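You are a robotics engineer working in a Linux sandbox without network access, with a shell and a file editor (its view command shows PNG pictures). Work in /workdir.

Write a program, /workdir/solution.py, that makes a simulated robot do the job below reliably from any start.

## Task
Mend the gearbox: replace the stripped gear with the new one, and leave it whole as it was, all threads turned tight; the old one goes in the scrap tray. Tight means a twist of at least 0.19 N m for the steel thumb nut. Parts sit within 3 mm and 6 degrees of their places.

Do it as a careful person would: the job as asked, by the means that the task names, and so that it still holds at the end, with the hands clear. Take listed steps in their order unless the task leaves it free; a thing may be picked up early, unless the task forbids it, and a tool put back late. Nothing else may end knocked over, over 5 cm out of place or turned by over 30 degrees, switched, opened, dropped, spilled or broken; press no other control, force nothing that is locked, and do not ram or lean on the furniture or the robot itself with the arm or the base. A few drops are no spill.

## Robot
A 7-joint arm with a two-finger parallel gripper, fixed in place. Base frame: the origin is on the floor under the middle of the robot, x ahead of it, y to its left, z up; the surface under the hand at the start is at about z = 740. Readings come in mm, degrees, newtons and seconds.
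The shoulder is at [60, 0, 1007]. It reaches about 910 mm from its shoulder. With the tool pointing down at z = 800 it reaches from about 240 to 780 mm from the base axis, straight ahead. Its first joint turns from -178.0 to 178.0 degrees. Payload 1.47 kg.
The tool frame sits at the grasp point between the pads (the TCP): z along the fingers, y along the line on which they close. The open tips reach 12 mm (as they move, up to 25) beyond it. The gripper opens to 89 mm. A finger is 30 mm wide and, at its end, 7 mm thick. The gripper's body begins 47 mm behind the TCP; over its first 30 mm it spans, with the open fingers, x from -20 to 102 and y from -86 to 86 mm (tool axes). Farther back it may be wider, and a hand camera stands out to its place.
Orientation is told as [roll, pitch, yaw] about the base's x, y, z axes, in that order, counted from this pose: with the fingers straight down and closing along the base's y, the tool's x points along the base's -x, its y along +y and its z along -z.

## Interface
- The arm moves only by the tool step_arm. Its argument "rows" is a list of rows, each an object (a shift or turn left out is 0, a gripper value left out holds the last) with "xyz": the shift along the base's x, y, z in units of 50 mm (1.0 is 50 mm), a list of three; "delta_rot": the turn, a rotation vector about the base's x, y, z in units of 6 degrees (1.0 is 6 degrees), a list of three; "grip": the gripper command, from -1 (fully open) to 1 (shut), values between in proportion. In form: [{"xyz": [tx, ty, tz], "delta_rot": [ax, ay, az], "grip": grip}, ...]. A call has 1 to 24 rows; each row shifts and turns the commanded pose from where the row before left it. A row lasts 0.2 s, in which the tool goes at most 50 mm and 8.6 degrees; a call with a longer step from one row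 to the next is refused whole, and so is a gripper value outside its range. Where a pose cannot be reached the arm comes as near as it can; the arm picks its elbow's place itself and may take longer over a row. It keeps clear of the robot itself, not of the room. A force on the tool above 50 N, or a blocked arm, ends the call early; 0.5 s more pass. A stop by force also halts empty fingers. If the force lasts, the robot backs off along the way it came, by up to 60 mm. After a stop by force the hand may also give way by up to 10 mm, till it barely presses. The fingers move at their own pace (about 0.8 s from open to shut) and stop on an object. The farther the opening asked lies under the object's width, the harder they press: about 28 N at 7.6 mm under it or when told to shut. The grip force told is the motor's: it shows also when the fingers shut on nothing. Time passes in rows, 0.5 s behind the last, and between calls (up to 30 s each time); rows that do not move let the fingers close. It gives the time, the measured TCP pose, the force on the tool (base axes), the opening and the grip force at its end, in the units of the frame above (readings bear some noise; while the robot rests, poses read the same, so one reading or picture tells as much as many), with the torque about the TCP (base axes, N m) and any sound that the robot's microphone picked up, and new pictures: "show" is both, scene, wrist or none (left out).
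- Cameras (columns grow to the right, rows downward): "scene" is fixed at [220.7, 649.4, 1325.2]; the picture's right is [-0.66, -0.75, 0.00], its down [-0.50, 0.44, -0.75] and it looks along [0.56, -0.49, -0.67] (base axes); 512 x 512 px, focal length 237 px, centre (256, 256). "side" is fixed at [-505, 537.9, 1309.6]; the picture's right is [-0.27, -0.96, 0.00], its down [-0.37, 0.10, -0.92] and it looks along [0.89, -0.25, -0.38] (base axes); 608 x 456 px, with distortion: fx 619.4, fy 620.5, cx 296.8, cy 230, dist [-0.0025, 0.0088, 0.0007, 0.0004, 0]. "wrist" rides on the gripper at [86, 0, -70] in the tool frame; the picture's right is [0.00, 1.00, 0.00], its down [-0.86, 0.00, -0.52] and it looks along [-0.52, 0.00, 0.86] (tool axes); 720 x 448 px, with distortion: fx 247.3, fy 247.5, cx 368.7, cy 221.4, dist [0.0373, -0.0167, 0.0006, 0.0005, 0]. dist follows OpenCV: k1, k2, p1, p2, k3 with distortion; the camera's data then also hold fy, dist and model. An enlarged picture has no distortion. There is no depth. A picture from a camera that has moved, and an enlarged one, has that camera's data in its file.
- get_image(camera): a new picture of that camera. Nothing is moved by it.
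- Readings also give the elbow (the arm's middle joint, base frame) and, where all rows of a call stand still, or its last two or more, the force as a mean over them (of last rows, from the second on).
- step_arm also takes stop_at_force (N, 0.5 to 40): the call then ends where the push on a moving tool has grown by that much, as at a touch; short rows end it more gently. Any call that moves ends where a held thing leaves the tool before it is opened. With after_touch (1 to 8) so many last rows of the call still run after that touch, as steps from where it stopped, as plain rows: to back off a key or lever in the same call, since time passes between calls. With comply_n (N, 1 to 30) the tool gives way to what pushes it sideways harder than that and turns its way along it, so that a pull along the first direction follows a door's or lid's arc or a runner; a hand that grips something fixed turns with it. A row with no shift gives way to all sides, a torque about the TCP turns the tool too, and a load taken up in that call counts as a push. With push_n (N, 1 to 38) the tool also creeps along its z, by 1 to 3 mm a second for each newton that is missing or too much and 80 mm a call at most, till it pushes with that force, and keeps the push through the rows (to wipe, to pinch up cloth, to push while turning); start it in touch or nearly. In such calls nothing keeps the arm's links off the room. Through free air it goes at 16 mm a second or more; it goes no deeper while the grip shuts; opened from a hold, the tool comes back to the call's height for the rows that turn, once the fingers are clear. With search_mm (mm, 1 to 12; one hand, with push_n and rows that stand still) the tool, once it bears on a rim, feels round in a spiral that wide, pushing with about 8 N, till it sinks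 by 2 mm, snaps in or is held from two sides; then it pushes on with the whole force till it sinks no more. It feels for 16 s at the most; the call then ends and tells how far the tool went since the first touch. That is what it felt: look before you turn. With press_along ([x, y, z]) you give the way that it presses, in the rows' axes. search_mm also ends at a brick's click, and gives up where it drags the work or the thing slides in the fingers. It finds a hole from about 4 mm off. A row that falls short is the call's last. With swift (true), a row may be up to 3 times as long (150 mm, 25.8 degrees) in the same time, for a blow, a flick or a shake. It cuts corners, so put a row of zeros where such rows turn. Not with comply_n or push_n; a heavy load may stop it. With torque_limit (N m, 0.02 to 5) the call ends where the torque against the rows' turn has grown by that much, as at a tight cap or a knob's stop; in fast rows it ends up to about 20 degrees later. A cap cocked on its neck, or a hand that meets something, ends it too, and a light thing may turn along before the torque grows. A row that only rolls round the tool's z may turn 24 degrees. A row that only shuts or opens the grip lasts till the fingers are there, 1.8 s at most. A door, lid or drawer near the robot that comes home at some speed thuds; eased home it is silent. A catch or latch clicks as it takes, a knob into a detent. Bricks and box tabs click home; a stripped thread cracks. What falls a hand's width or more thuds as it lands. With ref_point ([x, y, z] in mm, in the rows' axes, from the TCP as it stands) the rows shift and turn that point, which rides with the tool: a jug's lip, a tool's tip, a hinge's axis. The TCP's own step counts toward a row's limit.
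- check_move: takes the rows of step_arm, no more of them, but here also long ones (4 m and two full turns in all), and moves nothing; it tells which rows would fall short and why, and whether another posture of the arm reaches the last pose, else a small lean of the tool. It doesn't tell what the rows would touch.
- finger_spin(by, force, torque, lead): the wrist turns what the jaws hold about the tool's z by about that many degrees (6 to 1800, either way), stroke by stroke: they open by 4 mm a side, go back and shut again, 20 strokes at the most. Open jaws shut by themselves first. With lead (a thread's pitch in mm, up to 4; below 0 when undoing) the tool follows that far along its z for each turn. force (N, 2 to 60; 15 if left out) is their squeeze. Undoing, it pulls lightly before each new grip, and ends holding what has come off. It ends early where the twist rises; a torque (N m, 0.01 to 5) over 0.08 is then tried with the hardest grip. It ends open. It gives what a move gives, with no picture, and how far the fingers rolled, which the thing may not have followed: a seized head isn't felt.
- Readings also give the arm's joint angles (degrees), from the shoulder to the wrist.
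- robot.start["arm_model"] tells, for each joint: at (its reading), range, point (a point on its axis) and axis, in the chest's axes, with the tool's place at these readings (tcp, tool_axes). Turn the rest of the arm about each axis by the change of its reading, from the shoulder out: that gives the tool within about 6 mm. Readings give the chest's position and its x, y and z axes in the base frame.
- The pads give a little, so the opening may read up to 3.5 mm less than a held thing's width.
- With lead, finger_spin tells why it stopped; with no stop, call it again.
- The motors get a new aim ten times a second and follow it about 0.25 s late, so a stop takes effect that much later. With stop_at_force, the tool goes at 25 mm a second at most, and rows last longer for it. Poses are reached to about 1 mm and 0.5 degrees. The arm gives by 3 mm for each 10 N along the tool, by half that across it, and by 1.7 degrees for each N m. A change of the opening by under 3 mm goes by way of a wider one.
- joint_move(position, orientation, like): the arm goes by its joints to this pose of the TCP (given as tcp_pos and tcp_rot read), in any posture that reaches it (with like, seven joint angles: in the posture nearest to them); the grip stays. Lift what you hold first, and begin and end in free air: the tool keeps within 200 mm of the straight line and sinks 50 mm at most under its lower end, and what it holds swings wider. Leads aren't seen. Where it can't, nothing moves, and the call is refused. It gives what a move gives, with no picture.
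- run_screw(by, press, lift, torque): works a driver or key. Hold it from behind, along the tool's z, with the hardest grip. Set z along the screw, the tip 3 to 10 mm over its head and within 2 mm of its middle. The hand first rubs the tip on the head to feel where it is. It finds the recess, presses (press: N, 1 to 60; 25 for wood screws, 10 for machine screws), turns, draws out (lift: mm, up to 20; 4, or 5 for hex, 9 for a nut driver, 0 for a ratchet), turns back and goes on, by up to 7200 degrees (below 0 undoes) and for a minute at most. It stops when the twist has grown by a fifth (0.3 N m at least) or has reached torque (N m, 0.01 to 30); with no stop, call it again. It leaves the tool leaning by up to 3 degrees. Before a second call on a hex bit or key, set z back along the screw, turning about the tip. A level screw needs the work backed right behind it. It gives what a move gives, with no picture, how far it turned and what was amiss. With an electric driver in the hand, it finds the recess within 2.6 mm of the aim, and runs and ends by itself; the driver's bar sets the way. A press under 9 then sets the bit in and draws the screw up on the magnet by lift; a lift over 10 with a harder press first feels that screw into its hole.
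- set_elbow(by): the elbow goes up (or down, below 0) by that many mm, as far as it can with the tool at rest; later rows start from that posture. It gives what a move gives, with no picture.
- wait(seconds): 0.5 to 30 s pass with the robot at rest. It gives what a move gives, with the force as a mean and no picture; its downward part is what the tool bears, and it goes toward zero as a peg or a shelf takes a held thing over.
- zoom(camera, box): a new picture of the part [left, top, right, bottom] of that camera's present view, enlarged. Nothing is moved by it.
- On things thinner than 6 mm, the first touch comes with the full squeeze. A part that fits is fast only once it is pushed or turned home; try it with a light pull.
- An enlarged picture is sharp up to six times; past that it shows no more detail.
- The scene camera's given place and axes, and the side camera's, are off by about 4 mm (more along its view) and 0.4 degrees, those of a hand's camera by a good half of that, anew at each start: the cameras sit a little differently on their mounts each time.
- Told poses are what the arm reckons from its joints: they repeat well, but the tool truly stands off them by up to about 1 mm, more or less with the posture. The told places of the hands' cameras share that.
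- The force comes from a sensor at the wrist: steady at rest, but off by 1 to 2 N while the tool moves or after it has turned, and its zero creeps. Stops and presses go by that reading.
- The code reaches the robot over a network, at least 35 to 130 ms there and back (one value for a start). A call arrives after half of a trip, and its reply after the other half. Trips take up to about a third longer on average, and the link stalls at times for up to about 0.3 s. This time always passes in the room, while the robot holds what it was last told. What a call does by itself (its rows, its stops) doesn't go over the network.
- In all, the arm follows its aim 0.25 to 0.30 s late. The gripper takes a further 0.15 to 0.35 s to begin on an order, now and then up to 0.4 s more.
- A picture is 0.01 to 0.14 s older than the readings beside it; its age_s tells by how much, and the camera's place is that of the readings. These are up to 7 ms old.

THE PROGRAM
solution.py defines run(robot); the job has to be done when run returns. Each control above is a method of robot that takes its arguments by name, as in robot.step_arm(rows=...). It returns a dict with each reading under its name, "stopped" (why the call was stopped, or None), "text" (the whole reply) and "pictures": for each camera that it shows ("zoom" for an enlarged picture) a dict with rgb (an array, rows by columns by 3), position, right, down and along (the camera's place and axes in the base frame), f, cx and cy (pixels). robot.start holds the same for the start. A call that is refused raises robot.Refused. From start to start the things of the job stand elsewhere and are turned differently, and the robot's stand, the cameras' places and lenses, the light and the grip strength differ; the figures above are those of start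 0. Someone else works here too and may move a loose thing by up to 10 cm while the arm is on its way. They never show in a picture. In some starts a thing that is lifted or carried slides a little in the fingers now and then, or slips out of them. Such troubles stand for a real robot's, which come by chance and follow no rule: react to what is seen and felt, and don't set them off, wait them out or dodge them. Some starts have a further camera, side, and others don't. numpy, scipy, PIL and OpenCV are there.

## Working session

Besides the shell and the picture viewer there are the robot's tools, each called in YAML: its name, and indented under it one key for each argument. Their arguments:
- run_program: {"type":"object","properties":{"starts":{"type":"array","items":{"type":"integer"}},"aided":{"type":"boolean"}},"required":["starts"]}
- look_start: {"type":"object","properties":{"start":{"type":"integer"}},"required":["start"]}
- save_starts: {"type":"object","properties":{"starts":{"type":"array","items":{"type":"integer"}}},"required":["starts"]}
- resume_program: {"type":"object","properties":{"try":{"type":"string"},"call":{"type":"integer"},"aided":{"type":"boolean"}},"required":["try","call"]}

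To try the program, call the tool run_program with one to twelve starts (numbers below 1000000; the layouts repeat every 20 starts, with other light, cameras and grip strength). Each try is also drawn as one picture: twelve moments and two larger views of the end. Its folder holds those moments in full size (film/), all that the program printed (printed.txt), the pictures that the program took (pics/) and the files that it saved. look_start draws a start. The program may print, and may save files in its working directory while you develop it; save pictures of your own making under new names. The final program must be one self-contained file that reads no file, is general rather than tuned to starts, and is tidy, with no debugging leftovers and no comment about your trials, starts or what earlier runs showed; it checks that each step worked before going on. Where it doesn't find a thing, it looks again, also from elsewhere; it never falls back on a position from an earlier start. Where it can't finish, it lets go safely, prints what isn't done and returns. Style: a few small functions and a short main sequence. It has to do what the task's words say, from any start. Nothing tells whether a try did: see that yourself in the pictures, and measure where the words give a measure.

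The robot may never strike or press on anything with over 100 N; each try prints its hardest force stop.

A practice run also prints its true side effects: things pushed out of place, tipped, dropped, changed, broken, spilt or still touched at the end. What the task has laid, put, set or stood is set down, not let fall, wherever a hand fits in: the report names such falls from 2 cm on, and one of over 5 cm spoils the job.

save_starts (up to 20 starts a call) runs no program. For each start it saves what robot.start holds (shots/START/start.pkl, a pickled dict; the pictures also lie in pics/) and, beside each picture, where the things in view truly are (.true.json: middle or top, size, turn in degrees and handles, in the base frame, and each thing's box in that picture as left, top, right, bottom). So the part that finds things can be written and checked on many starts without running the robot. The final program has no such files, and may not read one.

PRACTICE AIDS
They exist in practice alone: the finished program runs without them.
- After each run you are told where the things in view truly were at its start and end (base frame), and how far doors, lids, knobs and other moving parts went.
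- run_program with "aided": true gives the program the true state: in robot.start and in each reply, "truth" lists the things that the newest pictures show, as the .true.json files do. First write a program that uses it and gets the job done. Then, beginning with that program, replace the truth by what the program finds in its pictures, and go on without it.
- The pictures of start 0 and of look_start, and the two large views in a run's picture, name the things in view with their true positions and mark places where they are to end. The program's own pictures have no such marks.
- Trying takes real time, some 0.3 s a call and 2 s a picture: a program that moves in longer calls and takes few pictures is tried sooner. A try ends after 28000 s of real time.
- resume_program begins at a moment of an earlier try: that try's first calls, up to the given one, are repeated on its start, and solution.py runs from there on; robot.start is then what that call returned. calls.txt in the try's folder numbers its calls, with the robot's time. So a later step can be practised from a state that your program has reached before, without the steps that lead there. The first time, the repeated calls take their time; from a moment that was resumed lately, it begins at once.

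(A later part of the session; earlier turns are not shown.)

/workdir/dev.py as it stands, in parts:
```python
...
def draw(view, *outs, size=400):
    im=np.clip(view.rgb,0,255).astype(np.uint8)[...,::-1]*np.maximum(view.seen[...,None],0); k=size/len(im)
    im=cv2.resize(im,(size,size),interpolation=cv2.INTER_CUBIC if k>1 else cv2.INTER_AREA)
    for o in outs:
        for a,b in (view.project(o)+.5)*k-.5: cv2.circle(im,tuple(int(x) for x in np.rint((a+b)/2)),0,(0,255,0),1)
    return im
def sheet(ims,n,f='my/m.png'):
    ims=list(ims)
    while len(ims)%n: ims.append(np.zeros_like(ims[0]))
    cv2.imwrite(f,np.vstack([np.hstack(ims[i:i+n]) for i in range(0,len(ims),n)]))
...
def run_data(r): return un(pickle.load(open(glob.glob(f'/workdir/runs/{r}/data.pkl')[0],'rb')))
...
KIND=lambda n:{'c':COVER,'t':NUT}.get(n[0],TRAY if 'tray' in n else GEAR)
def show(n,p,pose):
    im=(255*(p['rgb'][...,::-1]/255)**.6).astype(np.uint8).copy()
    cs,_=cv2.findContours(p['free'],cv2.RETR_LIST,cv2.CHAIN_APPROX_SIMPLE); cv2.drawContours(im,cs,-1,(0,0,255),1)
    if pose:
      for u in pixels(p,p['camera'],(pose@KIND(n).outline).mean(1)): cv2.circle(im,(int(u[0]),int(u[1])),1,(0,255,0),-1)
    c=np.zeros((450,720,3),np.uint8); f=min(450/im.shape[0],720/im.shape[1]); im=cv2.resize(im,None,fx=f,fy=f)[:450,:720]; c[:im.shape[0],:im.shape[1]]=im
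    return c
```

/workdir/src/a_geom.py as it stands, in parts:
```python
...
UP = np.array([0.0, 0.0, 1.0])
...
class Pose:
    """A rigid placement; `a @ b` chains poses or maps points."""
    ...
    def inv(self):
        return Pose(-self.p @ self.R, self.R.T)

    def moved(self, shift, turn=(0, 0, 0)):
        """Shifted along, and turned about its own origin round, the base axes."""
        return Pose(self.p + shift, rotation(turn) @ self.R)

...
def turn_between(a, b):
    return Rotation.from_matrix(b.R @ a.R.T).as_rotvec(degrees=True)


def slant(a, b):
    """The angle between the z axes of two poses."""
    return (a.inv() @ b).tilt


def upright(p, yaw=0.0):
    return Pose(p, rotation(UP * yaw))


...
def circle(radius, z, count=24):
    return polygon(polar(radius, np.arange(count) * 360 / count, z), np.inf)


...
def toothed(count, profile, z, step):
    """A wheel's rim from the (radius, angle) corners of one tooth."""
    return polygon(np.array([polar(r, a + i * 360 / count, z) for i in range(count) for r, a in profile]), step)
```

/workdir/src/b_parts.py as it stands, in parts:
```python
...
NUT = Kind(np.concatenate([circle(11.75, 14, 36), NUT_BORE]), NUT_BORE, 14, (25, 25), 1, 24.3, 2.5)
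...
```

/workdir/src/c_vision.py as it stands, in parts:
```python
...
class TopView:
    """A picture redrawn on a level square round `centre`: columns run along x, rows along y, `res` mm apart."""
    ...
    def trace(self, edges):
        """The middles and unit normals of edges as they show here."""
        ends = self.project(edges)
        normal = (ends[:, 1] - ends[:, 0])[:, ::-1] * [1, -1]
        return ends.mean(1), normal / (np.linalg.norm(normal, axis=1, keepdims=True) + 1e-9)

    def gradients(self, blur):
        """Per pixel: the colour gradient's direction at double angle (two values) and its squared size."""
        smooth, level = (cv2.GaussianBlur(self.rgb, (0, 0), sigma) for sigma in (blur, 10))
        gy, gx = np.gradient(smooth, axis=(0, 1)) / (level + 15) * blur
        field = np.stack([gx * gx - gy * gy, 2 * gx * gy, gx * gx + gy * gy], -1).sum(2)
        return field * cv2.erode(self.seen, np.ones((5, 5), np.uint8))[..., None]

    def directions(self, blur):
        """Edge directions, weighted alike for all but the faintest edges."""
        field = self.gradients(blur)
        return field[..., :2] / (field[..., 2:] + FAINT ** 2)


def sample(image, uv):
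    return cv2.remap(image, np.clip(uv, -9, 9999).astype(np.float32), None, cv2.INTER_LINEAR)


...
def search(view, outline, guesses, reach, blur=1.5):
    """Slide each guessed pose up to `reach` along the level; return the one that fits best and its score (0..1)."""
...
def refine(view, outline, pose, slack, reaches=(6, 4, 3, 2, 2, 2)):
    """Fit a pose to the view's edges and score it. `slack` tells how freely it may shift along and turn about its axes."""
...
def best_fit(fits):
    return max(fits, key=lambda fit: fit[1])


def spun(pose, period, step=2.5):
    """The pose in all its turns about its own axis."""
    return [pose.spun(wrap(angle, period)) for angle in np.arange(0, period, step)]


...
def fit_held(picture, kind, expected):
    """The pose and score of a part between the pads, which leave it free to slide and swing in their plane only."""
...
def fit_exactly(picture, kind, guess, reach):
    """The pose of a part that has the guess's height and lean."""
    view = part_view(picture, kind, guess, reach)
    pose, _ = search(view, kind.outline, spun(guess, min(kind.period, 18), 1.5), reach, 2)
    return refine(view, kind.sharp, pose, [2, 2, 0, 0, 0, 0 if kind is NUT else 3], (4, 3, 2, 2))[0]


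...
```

```bash
cd /workdir && cat src/g_steps.py src/z_dev.py; cat dev.py t10.py ed.py
```

```text
# ---------------------------------------------------------------- the steps of the job

STROKE = 286
LEAD = PITCH * STROKE / 360
SNUG, TIGHT, TIGHT_ENOUGH = 0.09, 0.28, 0.22


def calibrate(hand, box):
    """Learn how the camera sits on its mount by seeing the nuts from all sides and touching the cover's rib."""
    hand.move(with_wrist(box @ (85 * UP), np.copysign(135, hand.wrist)), opening=89)
    hand.mount_error, sights = Pose(), []
    for picture in hand.look_round([box @ stud @ (NUT.top * UP) for stud in STUDS], 24):
        for stud in STUDS:
            if fit_loose(picture, NUT, box @ stud, 12)[1] > 0.45:
                seen = picture["camera"].inv() @ fit_exactly(picture, NUT, box @ stud, 12) @ (NUT.top * UP)
                sights.append((picture["camera"], seen / np.linalg.norm(seen), stud @ (NUT.top * UP)))
    if len(sights) < 6:
        raise Failed("the thumb nuts do not show")

    def unpack(x):
        return Pose(hand.mount.R.T @ [x[0], x[1], 0], rotation(x[2:5])), box.moved(x[5:8], UP * x[8])

    def misses(x):
        error, pose = unpack(x)
        off = [np.cross((camera @ error).inv() @ (pose @ top), ray) for camera, ray, top in sights]
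        return np.concatenate([np.ravel(off) / 0.15, x[:2] / 2.5, x[2:5] / 0.2])

    fit = least_squares(misses, np.zeros(9), loss="soft_l1", f_scale=2)
    log('calib', fit.x, len(sights), fit.fun.std() * .15)
    error, box = unpack(fit.x)
    hand.move(Pose(box @ ((RIB_HEIGHT + TIPS + 9) * UP), hand.aim.R), opening=SHUT)
    if np.median(abs(fit.fun)) > 3 or not hand.feel(-20 * UP):
        raise Failed("the gearbox is not where it seemed to be")
    lift = hand.pose.p[2] - TIPS - RIB_HEIGHT - box.p[2]
    log('touch', lift, box.p[2] + lift)
    hand.mount_error = error.moved(hand.mount.R.T @ UP * lift)
    return box.moved(UP * lift)


def find_gearbox(job):
    hand = job.hand
    pictures = list(dict(hand.robot.start["pictures"], wrist=hand.look()).values())
    for hint in gearbox_hints(pictures):
        pictures = job.overview(hint); keep('over', pictures)
        box, score = best_fit(fit_closed_box(picture, hint) for picture in pictures[2:])
        if score > 0.5:
            box = calibrate(hand, box)
            job.box = job.cover.pose = min(spun(box, 360, 180), key=lambda pose: abs(wrist_angle(pose)))
            job.bench = Bench(pictures, box @ (-BOX_HEIGHT * UP))
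            for nut, stud in zip(job.nuts, STUDS):
                nut.pose = job.box @ stud
            return
    raise Failed("the gearbox does not show")


def sits(part, seat, height=1.5):
    return apart(part.pose.p, seat.p) < 2.5 and abs(part.pose.p[2] - seat.p[2]) < height and part.pose.tilt < 4


def grip_nut(job, nut, guess, wrist):
    """Bring the open jaws round a nut that is on its stud."""
    hand = job.hand
    job.go(with_wrist(guess @ (55 * UP), wrist), NUT.grip + 11)
    picture = hand.look(guess @ NUT.outline, 10)
    if fit_loose(picture, NUT, guess, 10)[1] < 0.45:
        raise Failed("the thumb nut does not show on its stud")
    nut.pose = fit_exactly(picture, NUT, guess, 10)
    log('nut', nut.pose.p - guess.p)
    job.reach_for(nut, with_wrist(nut.pose.p, wrist))


def unscrew(job, nut, seat):
    """Undo a nut stroke by stroke, until a light pull lifts it off."""
    hand = job.hand
    grip_nut(job, nut, nut.pose, STROKE / 2)
    for _ in range(14):
        rise = np.clip(seat.p[2] + THREAD_LENGTH - nut.pose.p[2], 0, LEAD)
        hand.send([grip_row(SHUT)] + roll_rows(STROKE, rise))
        nut.pose = nut.pose.moved(rise * UP)
        if not job.holds(nut):
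            raise Failed("the grip on the thumb nut was lost")
        turning = Pose(nut.pose @ ((NUT.tips + TIPS) * UP), hand.aim.R)
        if nut.pose.p[2] - seat.p[2] > THREAD_LENGTH - 1 and not hand.feel(12 * UP, 4, 1):
            job.held, job.grasp = nut, Pose(-(NUT.tips + TIPS) * UP)
            return
        hand.send(hand.path([turning], 5) + [grip_row(NUT.grip + 9)] + roll_rows(-STROKE))
    raise Failed("the thumb nut does not come off")


def take_off_nut(job, index):
    nut, seat = job.nuts[index], job.box @ STUDS[index]
    if not job.held and sits(nut, seat, THREAD_LENGTH + 2):
        unscrew(job, nut, seat)
    job.put_on_mat(nut)


def take_off_cover(job):
    job.put_on_mat(job.cover)


def survey_gears(job):
    """Look into the open gearbox and note its pose and that of the middle gear's seat."""
    view = job.easiest([job.box.spun(90), job.box.spun(-90)])
    job.go(job.above(view @ Pose([40, 0, 0])), OPEN)
    picture = job.hand.look(job.box @ PLATE - 10 * UP, 10); keep('open', [picture, job.box])
    box, score, seat = fit_open_box(picture, job.box, 10)
    if score < 0.45:
        raise Failed("the gears do not show")
    job.box, job.gear_seat = upright(box.p, job.box.yaw + wrap(box.yaw - job.box.yaw, 180)), seat


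def scrap_old_gear(job):
    if job.held is not job.old:
        if not job.old.pose:
            survey_gears(job)
            job.old.pose = job.gear_seat
        job.locate(job.old)
        job.pick(job.old)
    tray = job.locate(job.tray)
    if not job.lay(upright(tray @ (4 * UP), job.hand.aim.yaw), 9):
        raise Failed("the tray's floor is not where it shows")
    if apart(job.old.pose.p, tray.p) > 25:
        raise Failed("the stripped gear is not in the tray")


def fit_new_gear(job):
    hand = job.hand
    job.put_on_mat(job.new)
    survey_gears(job)
    job.fetch(job.new)
    goal = job.insert(job.gear_seat, job.box.yaw, GEAR.period, GEAR.top)
    for swing in (2, -4, 7, -10, 14, -18, 18, -18, 9):
        if not 2 < hand.pose.p[2] - goal.p[2] < 12:
            break
        hand.send([row(-UP)] + roll_rows(swing, step=0.7))
        job.lower(goal)
    if abs(hand.pose.p[2] - goal.p[2]) > 2:
        raise Failed("the new gear does not go in")
    job.release()
    if not sits(job.new, job.gear_seat):
        raise Failed("the new gear is not seated")


def fit_cover(job):
    job.put_on_mat(job.cover)
    survey_gears(job)
    job.fetch(job.cover)
    goal = job.insert(job.box, job.box.yaw, 360, 4 + STUD_HEIGHT)
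    if abs(job.hand.pose.p[2] - goal.p[2]) > 2:
        raise Failed("the cover does not go on")
    job.release()
    if not sits(job.cover, job.box):
        raise Failed("the cover is not seated")


def find_stud(job, index):
    """The exact seat of a nut, from a look straight down on its stud."""
    seat = job.box @ STUDS[index]
    job.go(job.above(job.easiest([job.box.spun(180 * index + turn) for turn in (-40, 0, 40)])), OPEN)
    picture = job.hand.look(seat.p, 12); keep('stud', [picture, seat])
    view = TopView(picture, seat @ (STUD_HEIGHT * UP), 12, 0.1)
    pose, score = refine(view, STUD_TOP, search(view, STUD_TOP, [seat], 6)[0], [1, 1, 0, 0, 0, 0], (3, 2, 2))
    log('stud', pose.p - seat.p, score)
    if score < SEEN:
        raise Failed("the stud does not show")
    return pose


def start_nut(job, index):
    """Set a nut on its stud and turn it under a light push; a pull shows whether the thread has caught."""
    hand, nut = job.hand, job.nuts[index]
    job.put_on_mat(nut)
    start = find_stud(job, index).moved(THREAD_LENGTH * UP)
    job.fetch(nut)
    goal = job.insert(start, with_wrist(start.p, -STROKE / 2).yaw, 1, STUD_HEIGHT - THREAD_LENGTH)
    if abs(hand.pose.p[2] - goal.p[2]) > 2.5:
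        raise Failed("the thumb nut has missed its stud")
    pushed = start.moved((hand.pose.p[2] - goal.p[2] - 1.2) * UP)
    turns = [pushed.spun(-STROKE * t).moved(-LEAD * t * UP) @ start.inv() @ goal for t in np.linspace(0, 1, 10)]
    hand.send(hand.path(turns, 5))
    if not hand.feel(14 * UP, 7, 1):
        raise Failed("the thumb nut has not caught its thread")
    hand.grip(NUT.grip + 11)
    job.held, nut.pose = None, start.moved(-LEAD * UP)


def turn_on(hand, nut, opening, angle, step, twist):
    """Take a new grip on a nut and turn it clockwise; tells whether the twist rose to `twist` (N m) on the way."""
    back = with_wrist(nut.pose @ ((NUT.tips + TIPS) * UP), min(hand.wrist, STROKE / 2 - angle))
    hand.send([grip_row(NUT.grip + 9)] + hand.path([upright(back.p, hand.aim.yaw), back], 5))
    sink = LEAD * (angle == STROKE)
    stopped = hand.send([grip_row(opening)] + roll_rows(-angle, -sink, step), torque_limit=twist)
    if abs(hand.opening - NUT.grip) > 4:
        raise Failed("the grip on the thumb nut was lost")
    return stopped and "torque" in hand.now["stopped"]


def tighten_nut(job, index):
    """Run a nut down with a light grip, then turn it tight slowly with the full one."""
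    hand, nut, seat = job.hand, job.nuts[index], job.box @ STUDS[index]
    grip_nut(job, nut, nut.pose, np.clip(hand.wrist, -STROKE / 2, STROKE / 2))
    for stroke in range(14):
        snug = turn_on(hand, nut, NUT.grip - 4, STROKE, 23.9, SNUG)
        nut.pose = nut.pose.at_height(max(seat.p[2], nut.pose.p[2] - LEAD))
        if (snug or nut.pose.p[2] == seat.p[2]) and turn_on(hand, nut, SHUT, 69, 3, TIGHT if stroke < 9 else TIGHT_ENOUGH):
            break
    else:
        raise Failed("the thumb nut does not get tight")
    hand.grip(NUT.grip + 11)
    job.go(job.above(hand.aim), OPEN)
    if not (job.sees(nut, nut.pose) and abs(nut.pose.p[2] - seat.p[2]) < 2.5):
        raise Failed("the thumb nut is not down on the cover")


STEPS = [
    ("find the gearbox", find_gearbox),
    ("find the new gear", lambda job: job.locate(job.new)),
    ("take off the first nut", lambda job: take_off_nut(job, 0)),
    ("take off the second nut", lambda job: take_off_nut(job, 1)),
    ("take off the cover", take_off_cover),
    ("lay the stripped gear in the scrap tray", scrap_old_gear),
    ("fit the new gear", fit_new_gear),
    ("fit the cover", fit_cover),
    ("start the first nut", lambda job: start_nut(job, 0)),
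    ("tighten the first nut", lambda job: tighten_nut(job, 0)),
    ("start the second nut", lambda job: start_nut(job, 1)),
    ("tighten the second nut", lambda job: tighten_nut(job, 1)),
]


def attempt(job, name, step):
    for _ in range(5):
        try:
            step(job)
            return True
        except (Failed, job.hand.robot.Refused) as trouble:
            print(f"{name}: {trouble}"); log('TROUBLE', trouble)
            job.notice_loss()
    return False


def stand_clear(job):
    """Lay down whatever is still held, and lift the open hand away."""
    if job.held:
        attempt(job, "lay down the part in hand", lambda job: job.held and job.park())
    if job.held:
        job.hand.feel(-150 * UP, 4, 3)
    job.hand.grip(job.hand.opening + 10)
    job.hand.feel(20 * UP, 8, 4)
    job.hand.send(job.hand.path([within_reach(job.hand.aim.moved(100 * UP))], 35))


def run(robot):
    job, todo = Job(robot), list(STEPS)
    while todo and attempt(job, *todo[0]):
        todo.pop(0)
    stand_clear(job)
    print("Not done: " + "; ".join(name for name, _ in todo) if todo else "The gearbox is mended.")


# ---- development harness
import pickle as _pk, io as _io, base64 as _b64, zlib as _zl
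np.set_printoptions(precision=2, suppress=True, linewidth=200)
_K = {}
_STATE = None
def log(*a):
    with open('log.txt', 'a') as f: print('   ', *[round(float(x), 2) if isinstance(x, (float, np.floating)) else x for x in a], file=f)
def _plain(x):
    if type(x).__name__ in ('Pose', 'Bench'): return {'_cls': type(x).__name__, **_plain(dict(x.__dict__))}
    if isinstance(x, dict): return {k: _plain(v) for k, v in x.items()}
    if isinstance(x, list): return [_plain(v) for v in x]
    return x
def keep(k, v): _K.setdefault(k, []).append(_plain(v))
class _Spy:
    def __init__(s, r): s._r = r; s.start = r.start; s.Refused = r.Refused; s.n = 0
    def __getattr__(s, name):
        if name.startswith('__'): raise AttributeError(name)
        def call(**k):
            rep = getattr(s._r, name)(**k); s.n += 1
            with open('log.txt', 'a') as f:
                if 'tcp_pos' in rep:
                    extra = [l for l in rep['text'].split('\n') if not l.startswith(('t:', 'tcp_', 'ft_', 'mom', 'grip', 'finger_f', 'joint', 'elbow', 'chest', 'mean f'))]
                    extra = ['TOUCH' if 'force on the tool changed by as much as was asked' in e else e[:260] for e in extra]
                    print(s.n, 't%.0f' % rep['t'], *rep['tcp_pos'], '|', *rep['tcp_rot'], 'F', *rep['ft_force'], 'Mz', rep['moment'][2], 'w', rep['gripper_width'], round(rep['finger_force']), 'q7', round(rep['joint angles'][6]), *[f'{a[:6]}={b}' for a, b in k.items() if a not in ('rows', 'position', 'like', 'orientation')], *extra, file=f)
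            return rep
        return call
_NAMES = 'Pose Bench Part Job Hand GEAR NUT COVER TRAY'.split()
class _P(_pk.Pickler):
    def persistent_id(s, o):
        if type(o) is _Spy: return 'robot'
        for n in _NAMES:
            if o is globals()[n]: return n
_attempt = attempt
def attempt(job, name, step):
    n = job.hand.robot.n; log('=====', name, 'after call', n)
    job.hand.lens = dict(job.hand.lens, rgb=job.hand.lens['rgb'] * 0)
    b = _io.BytesIO(); _P(b).dump((job, name, n)); open(f'state_{n}.txt', 'w').write(_b64.b64encode(_zl.compress(b.getvalue())).decode())
    if name == _STOP: raise _Stop
    return _attempt(job, name, step)
class _Stop(Exception): pass
_STOP = None
_run = run
def run(robot):
    global Job, STEPS
    spy = _Spy(robot)
    try:
        if _STATE:
            u = _pk.Unpickler(_io.BytesIO(_zl.decompress(_b64.b64decode(_STATE)))); u.persistent_load = lambda n: spy if n == 'robot' else globals()[n]
            job, name, spy.n = u.load()
            STEPS = STEPS[[s[0] for s in STEPS].index(name):]
            Job.__init__ = lambda self, robot: self.__dict__.update(job.__dict__)
        _run(spy)
    except _Stop: pass
    finally: _pk.dump(_K, open('data.pkl', 'wb'))
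import pickle, json, glob, time
for f in ['a_geom','b_parts','c_vision','d_find','e_hand']:
    try: src=open(f'/workdir/src/{f}.py').read()
    except FileNotFoundError: continue
    exec(compile(src,f,'exec'))
np.set_printoptions(precision=2,suppress=True,linewidth=160)
def load(f):
    c = json.load(open(f.replace('.png', '.json'))); c = {k: (np.array(v, float) if isinstance(v, list) else v) for k, v in c.items()}
    c['rgb'] = cv2.imread(f)[..., ::-1].copy(); return c
def draw(view, *outs, size=400):
    im=np.clip(view.rgb,0,255).astype(np.uint8)[...,::-1]*np.maximum(view.seen[...,None],0); k=size/len(im)
    im=cv2.resize(im,(size,size),interpolation=cv2.INTER_CUBIC if k>1 else cv2.INTER_AREA)
    for o in outs:
        for a,b in (view.project(o)+.5)*k-.5: cv2.circle(im,tuple(int(x) for x in np.rint((a+b)/2)),0,(0,255,0),1)
    return im
def sheet(ims,n,f='my/m.png'):
    ims=list(ims)
    while len(ims)%n: ims.append(np.zeros_like(ims[0]))
    cv2.imwrite(f,np.vstack([np.hstack(ims[i:i+n]) for i in range(0,len(ims),n)]))
S5=[0,1,2,3,4,5,6,7,8,13,17,19]
def data(s): return pickle.load(open(f'runs/005_start{s}/data.pkl','rb'))
def un(x):
    if isinstance(x,dict) and x.get('_cls')=='Pose': return Pose(x['p'],x['R'])
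    if isinstance(x,dict): return {k:un(v) for k,v in x.items()}
    if isinstance(x,list): return [un(v) for v in x]
    return x
def run_data(r): return un(pickle.load(open(glob.glob(f'/workdir/runs/{r}/data.pkl')[0],'rb')))
def log(*a): print('   ',*a)
def keep(*a): pass
KIND=lambda n:{'c':COVER,'t':NUT}.get(n[0],TRAY if 'tray' in n else GEAR)
def show(n,p,pose):
    im=(255*(p['rgb'][...,::-1]/255)**.6).astype(np.uint8).copy()
    cs,_=cv2.findContours(p['free'],cv2.RETR_LIST,cv2.CHAIN_APPROX_SIMPLE); cv2.drawContours(im,cs,-1,(0,0,255),1)
    if pose:
      for u in pixels(p,p['camera'],(pose@KIND(n).outline).mean(1)): cv2.circle(im,(int(u[0]),int(u[1])),1,(0,255,0),-1)
    c=np.zeros((450,720,3),np.uint8); f=min(450/im.shape[0],720/im.shape[1]); im=cv2.resize(im,None,fx=f,fy=f)[:450,:720]; c[:im.shape[0],:im.shape[1]]=im
    return c
exec(open('dev.py').read())
for s in (3,0,4,9,1,2):
  D=run_data(f'009_start{s}')
  for n,p,g,r,pose,sc in D['grasp']:
    t0=time.time(); q,sc=fit_held(p,KIND(n),g); print(s,n[:5],g.inv()@q.p,round(slant(g,q),1),round(sc,2),round(time.time()-t0,1),end=' | ')
  print()
def sub(f,*pairs):
    p=f'/workdir/src/{f}.py'; s=open(p).read()
    for a,b in zip(pairs[::2],pairs[1::2]):
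        assert s.count(a)==1,(f,s.count(a),a)
        s=s.replace(a,b)
    open(p,'w').write(s)
def redef(f,name,new):
    """replace a def (function or method) by name"""
    import ast
    p=f'/workdir/src/{f}.py'; s=open(p).read(); L=s.split('\n')
    n=[x for x in ast.walk(ast.parse(s)) if isinstance(x,ast.FunctionDef) and x.name==name]; assert len(n)==1,(name,len(n))
    L[n[0].lineno-1:n[0].end_lineno]=new.strip('\n').split('\n') if new.strip() else []
    import re
    s=re.sub(r'\n{4,}','\n\n\n','\n'.join(L)); s=re.sub(r'\n{3,}(    )',r'\n\n\1',s)
    open(p,'w').write(s)
```

```bash
cd /workdir && cat > t11.py <<'E'
exec(open('dev.py').read())
ims=[]
for s in (0,4,9,1,2,3):
  D=run_data(f'009_start{s}')
  for n,p,g,r,pose,sc in D['grasp']:
    if n[0]=='t':
        q,sc=fit_held(p,KIND(n),g); print(s,len(ims),g.inv()@q.p,round(slant(g,q),1),round(sc,2),p['rgb'].shape)
        ims.append(show(n,p,g))
sheet([cv2.resize(i,None,fx=.7,fy=.7) for i in ims[:9]],3)
E
python3 t11.py
```

```text
0 0 [ 5.23  0.63 -4.03] 3.1 0.8 (450, 720, 3)
0 1 [ 2.46  0.27 -4.62] 2.1 0.77 (450, 720, 3)
0 2 [ 1.42  0.61 -0.97] 0.9 0.83 (450, 720, 3)
4 3 [ 2.96  0.17 -2.45] 2.0 0.85 (450, 720, 3)
4 4 [ 4.78  0.12 -4.38] 2.9 0.83 (450, 720, 3)
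4 5 [-0.07  0.96 -0.66] 0.3 0.84 (450, 720, 3)
4 6 [ 1.62 -0.25 -0.92] 0.9 0.77 (450, 720, 3)
9 7 [ 1.78  0.28 -2.7 ] 1.7 0.85 (450, 720, 3)
9 8 [ 2.45  0.23 -2.25] 1.7 0.86 (450, 720, 3)
9 9 [ 3.75 -0.15 -2.96] 2.9 0.75 (450, 720, 3)
9 10 [ 0.58  0.04 -0.26] 0.4 0.82 (450, 720, 3)
1 11 [ 1.02 -0.42 -2.24] 0.7 0.88 (450, 720, 3)
1 12 [ 4.75 -0.75 -4.29] 2.6 0.68 (450, 720, 3)
1 13 [ 0.96 -0.15 -1.  ] 0.7 0.85 (450, 720, 3)
1 14 [ 2.09  0.38 -0.86] 0.4 0.81 (450, 720, 3)
2 15 [ 0.3   0.11 -0.85] 0.0 0.79 (450, 720, 3)
2 16 [ 3.77  0.39 -3.74] 3.0 0.89 (450, 720, 3)
2 17 [ 0.66  0.86 -0.5 ] 0.0 0.8 (450, 720, 3)
2 18 [ 4.22  0.22 -2.34] 1.7 0.86 (450, 720, 3)
3 19 [ 1.2  0.  -1.4] 0.4 0.87 (450, 720, 3)
3 20 [ 0.99 -0.23 -0.93] 0.6 0.8 (450, 720, 3)
```

View /workdir/my/m.png

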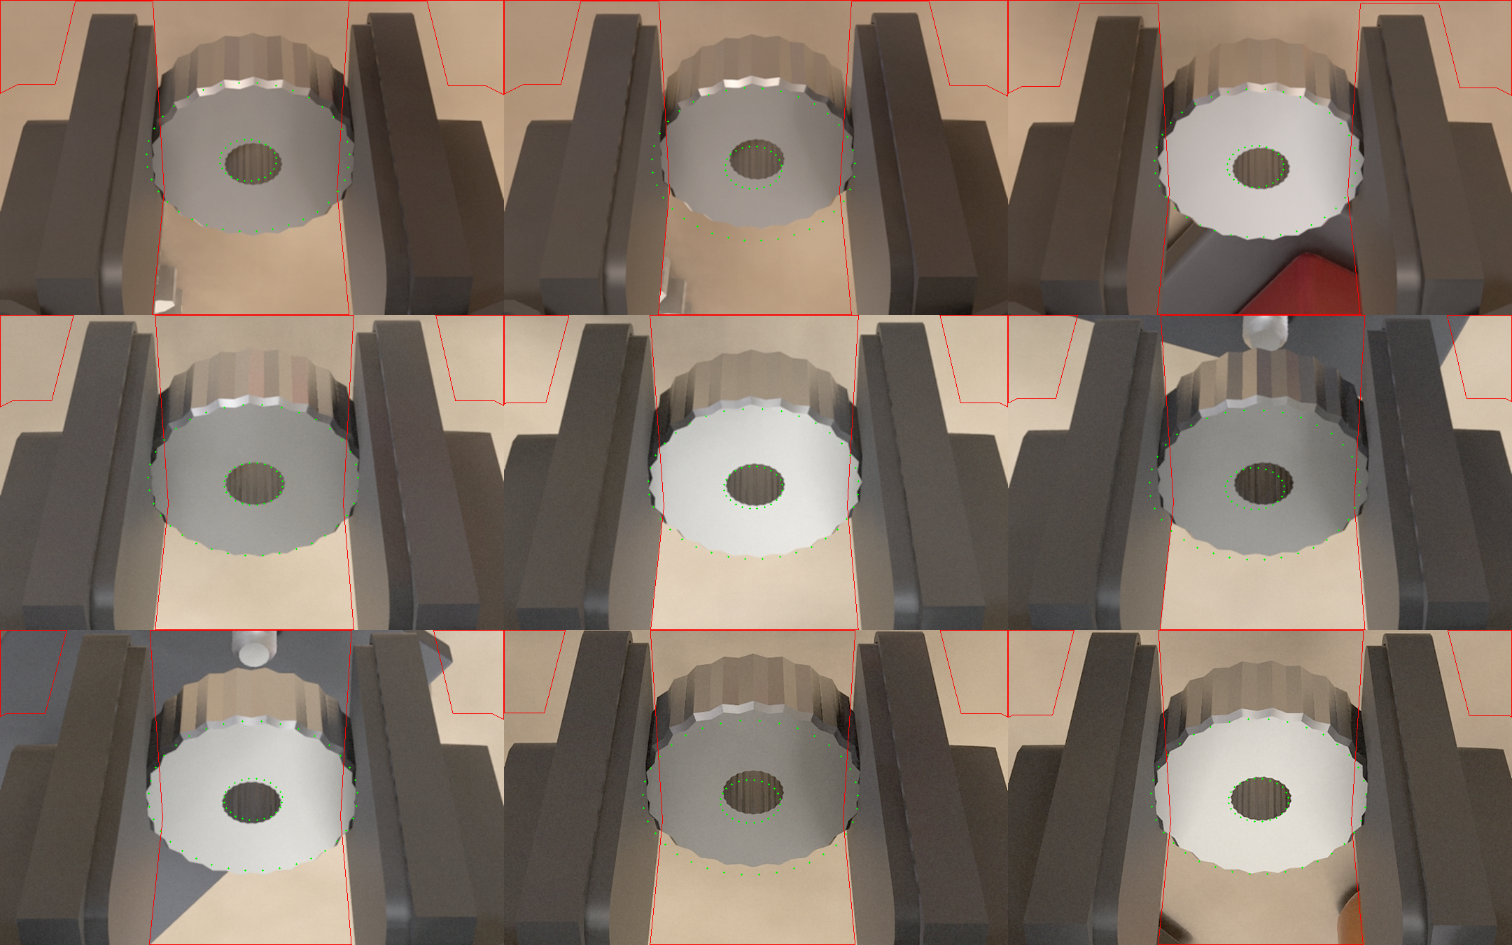

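```bash
cd /workdir && cat > t12.py <<'E'
exec(open('dev.py').read())
# measure the nut's top from pictures of nuts lying on the mat (known level)
rows=[];ims=[]
for s in (0,4,9,1,2,3):
  D=run_data(f'009_start{s}')
  z=[g.p[2] for n,p,g,r,pose,sc in D['sees'] if n[0]=='t' and g.p[2]<760]
  lev=max(set(np.round(z,2)),key=list(np.round(z,2)).count)
  for n,p,g,r,pose,sc in D['sees']:
    if n[0]=='t' and sc>.55 and pose.p[2]<760:
        q=fit_exactly(p,NUT,upright([*pose.p[:2],lev]),4)
        v=TopView(p,q@(14*UP),15,0.08)
        best=(None,-1)
        for rt in (11.7,11.85,12.0,12.15):
          for rr in (11.1,11.25,11.4,11.55):
            o=toothed(24,[(rt,0),(rr,7.5)],14,9)
            f=search(v,o,spun(q,15,1),0.3,2.5)
            if f[1]>best[1]: best=(f[0],f[1],rt,rr,o)
        fl=v.directions(2)
        rb=max(np.arange(3,3.6,.05),key=lambda r:np.sum(sample(v.gradients(2),v.trace(q@circle(r,14,48))[0][None])[...,2]**.5))
        print(s,lev,round(pose.p[2]-lev,2),best[1:4],round(rb,2)); ims.append(draw(v,best[0]@best[4],size=375))
sheet(ims[:12],4)
E
python3 t12.py
```

```text
0 750.5 4.34 (np.float32(0.81933486), 12.15, 11.55) 3.25
0 750.5 5.42 (np.float32(0.8162397), 12.0, 11.55) 3.25
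0 750.5 4.65 (np.float32(0.8483472), 12.0, 11.55) 3.25
0 750.5 1.27 (np.float32(0.9852029), 12.0, 11.55) 3.2
0 750.5 1.89 (np.float32(0.98762274), 12.0, 11.55) 3.2
0 750.5 0.48 (np.float32(0.98403174), 12.0, 11.55) 3.2
4 750.4 -0.8 (np.float32(0.8500157), 12.15, 11.55) 3.25
4 750.4 0.03 (np.float32(0.9881828), 11.85, 11.4) 3.2
4 750.4 0.8 (np.float32(0.98246956), 12.0, 11.55) 3.2
4 750.4 5.56 (np.float32(0.67668676), 12.15, 11.55) 3.25
4 750.4 2.34 (np.float32(0.97741157), 12.0, 11.55) 3.2
9 749.9 -1.12 (np.float32(0.87902296), 12.15, 11.55) 3.25
9 749.9 -1.12 (np.float32(0.992928), 11.85, 11.4) 3.25
9 749.9 -1.15 (np.float32(0.9637771), 12.0, 11.55) 3.25
9 749.9 -0.87 (np.float32(0.8685498), 12.15, 11.55) 3.25
1 750.5 0.07 (np.float32(0.9933095), 11.85, 11.4) 3.25
1 750.5 -0.53 (np.float32(0.97453827), 11.85, 11.4) 3.25
1 750.5 0.12 (np.float32(0.77736443), 12.15, 11.55) 3.25
1 750.5 -0.14 (np.float32(0.97213274), 12.0, 11.55) 3.25
2 750.7 -0.83 (np.float32(0.7773962), 12.15, 11.55) 3.25
2 750.7 -1.28 (np.float32(0.9913537), 12.0, 11.55) 3.25
2 750.7 -1.06 (np.float32(0.9888998), 11.85, 11.4) 3.25
2 750.7 -1.21 (np.float32(0.84645), 12.0, 11.4) 3.25
3 750.3 0.35 (np.float32(0.9916009), 12.0, 11.55) 3.2
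3 750.3 -0.71 (np.float32(0.9711319), 12.0, 11.55) 3.2
```

View /workdir/my/m.png

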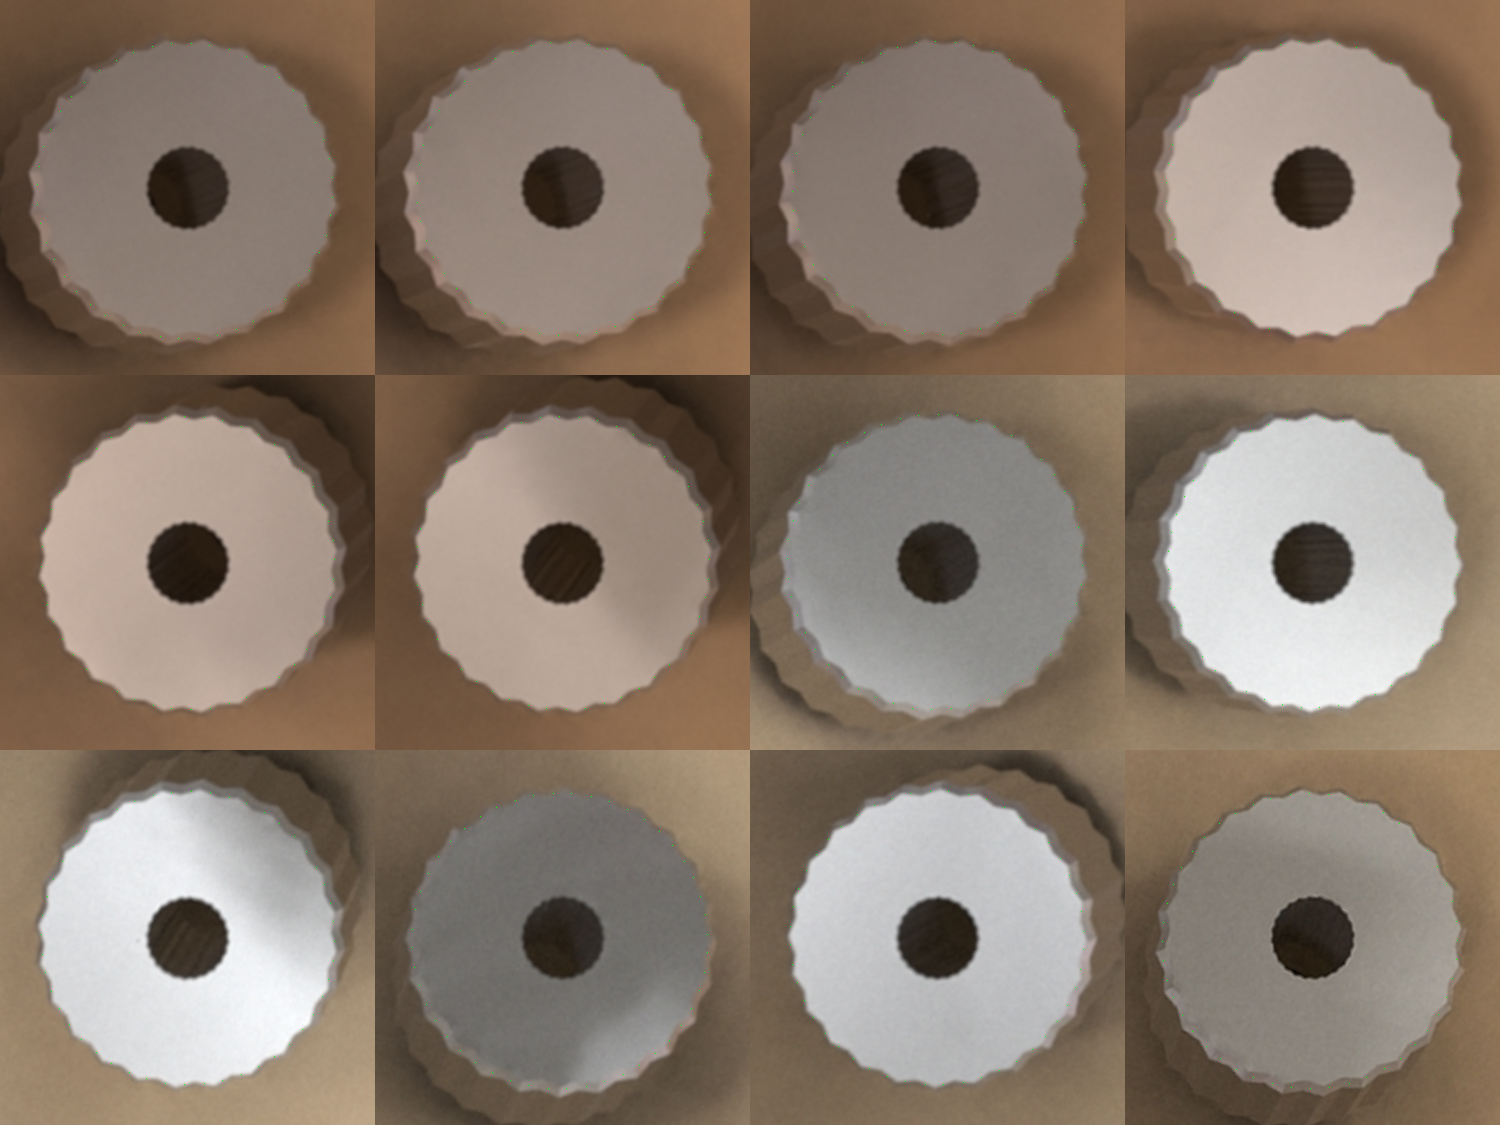

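```bash
cd /workdir && cat > t13.py <<'E'
exec(open('dev.py').read())
K=toothed(24,[(11.95,0),(11.5,7.5)],14,np.inf); B=toothed(24,[(12.45,0),(12.0,7.5)],0.5,np.inf)
O=np.concatenate([circle(3.25,14),K[K[:,:,0].mean(1)>2],B[B[:,:,0].mean(1)<-4]])
def fh(picture, expected):
    kind=NUT
    view, top = TopView(picture,expected@(14*UP),30,.12), Pose(kind.top * UP)
    fits = []
    for sag in range(0, 12, 2):
        swung = [pose for swing in range(-18, 19, 3) for pose in
                 spun(expected @ top.moved(-sag * UP, [0, swing, 0]) @ top.inv(), 15, 3)]
        fits.append(search(view, O, swung, 4, 2))
    rough = sorted(fits, key=lambda fit: -fit[1])[:3]
    return best_fit(refine(view, O, pose, [3, 1, 3, 0, 3, 2], (4, 3, 2, 2)) for pose, _ in rough),view
ims=[]
for s in (0,4,9,1,2,3):
  D=run_data(f'009_start{s}')
  for n,p,g,r,pose,sc in D['grasp']:
    if n[0]=='t':
        t0=time.time();(q,sc),v=fh(p,g); e=fit_exactly(p,NUT,g,4); print(s,len(ims),g.inv()@(q@(14*UP))-14*UP,round(turn_between(Pose(),g.inv()@q)[1],1),round(sc,2),'| stayed',g.inv()@e.p,round(time.time()-t0,1))
        ims.append(draw(v,q@O,size=500))
sheet(ims[:6],3)
E
python3 t13.py
```

```text
0 0 [ 1.98  0.62 -1.54] -1.1 0.63 | stayed [ 0.48  0.56 -0.  ] 0.9
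0 1 [ 2.93  0.27 -4.61] 1.4 0.62 | stayed [-1.59  0.25 -0.  ] 0.8
0 2 [-0.62  0.57  0.86] 0.5 0.69 | stayed [0.23 0.59 0.  ] 1.0
4 3 [-0.67  0.18  0.54] 0.4 0.65 | stayed [-0.09  0.18  0.  ] 0.8
4 4 [ 0.6   0.16 -1.03] -0.2 0.65 | stayed [-0.49  0.2  -0.  ] 0.8
4 5 [-1.29  0.97  0.42] 0.6 0.68 | stayed [-0.84  0.96  0.  ] 0.8
4 6 [ 4.29 -0.28 -3.66] -3.3 0.63 | stayed [ 0.44 -0.22 -0.  ] 0.8
9 7 [-1.59  0.28  0.15] 0.8 0.71 | stayed [-1.43  0.27  0.  ] 0.7
9 8 [ 0.23  0.22 -0.53] -0.2 0.66 | stayed [-0.3   0.22 -0.  ] 0.7
9 9 [-0.66 -0.13  0.59] 0.4 0.61 | stayed [-0.04 -0.14 -0.  ] 0.8
9 10 [ 0.82 -0.01 -0.38] 0.1 0.68 | stayed [0.42 0.05 0.  ] 0.7
1 11 [ 0.17 -0.44 -1.58] -0.1 0.67 | stayed [-1.37 -0.41  0.  ] 0.8
1 12 [-0.   -0.69 -0.17] 0.6 0.66 | stayed [-0.17 -0.69 -0.  ] 0.7
1 13 [-0.34 -0.14  0.15] 0.3 0.65 | stayed [-0.18 -0.14 -0.  ] 0.8
1 14 [0.59 0.37 0.54] 0.3 0.64 | stayed [1.14 0.38 0.  ] 0.8
2 15 [-0.9   0.09  0.29] 0.6 0.66 | stayed [-0.59  0.1  -0.  ] 0.8
2 16 [-0.65  0.33 -0.22] -0.2 0.66 | stayed [-0.87  0.33 -0.  ] 0.8
2 17 [ 0.34  0.84 -0.2 ] -0.2 0.66 | stayed [0.15 0.85 0.  ] 0.7
2 18 [ 1.65  0.21 -0.3 ] -0.3 0.66 | stayed [ 1.35  0.22 -0.  ] 0.7
3 19 [ 0.97 -0.01 -1.28] -0.3 0.69 | stayed [-0.28 -0.05  0.  ] 0.7
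3 20 [ 0.16 -0.27 -0.24] -0.2 0.64 | stayed [-0.07 -0.26  0.  ] 0.7
```

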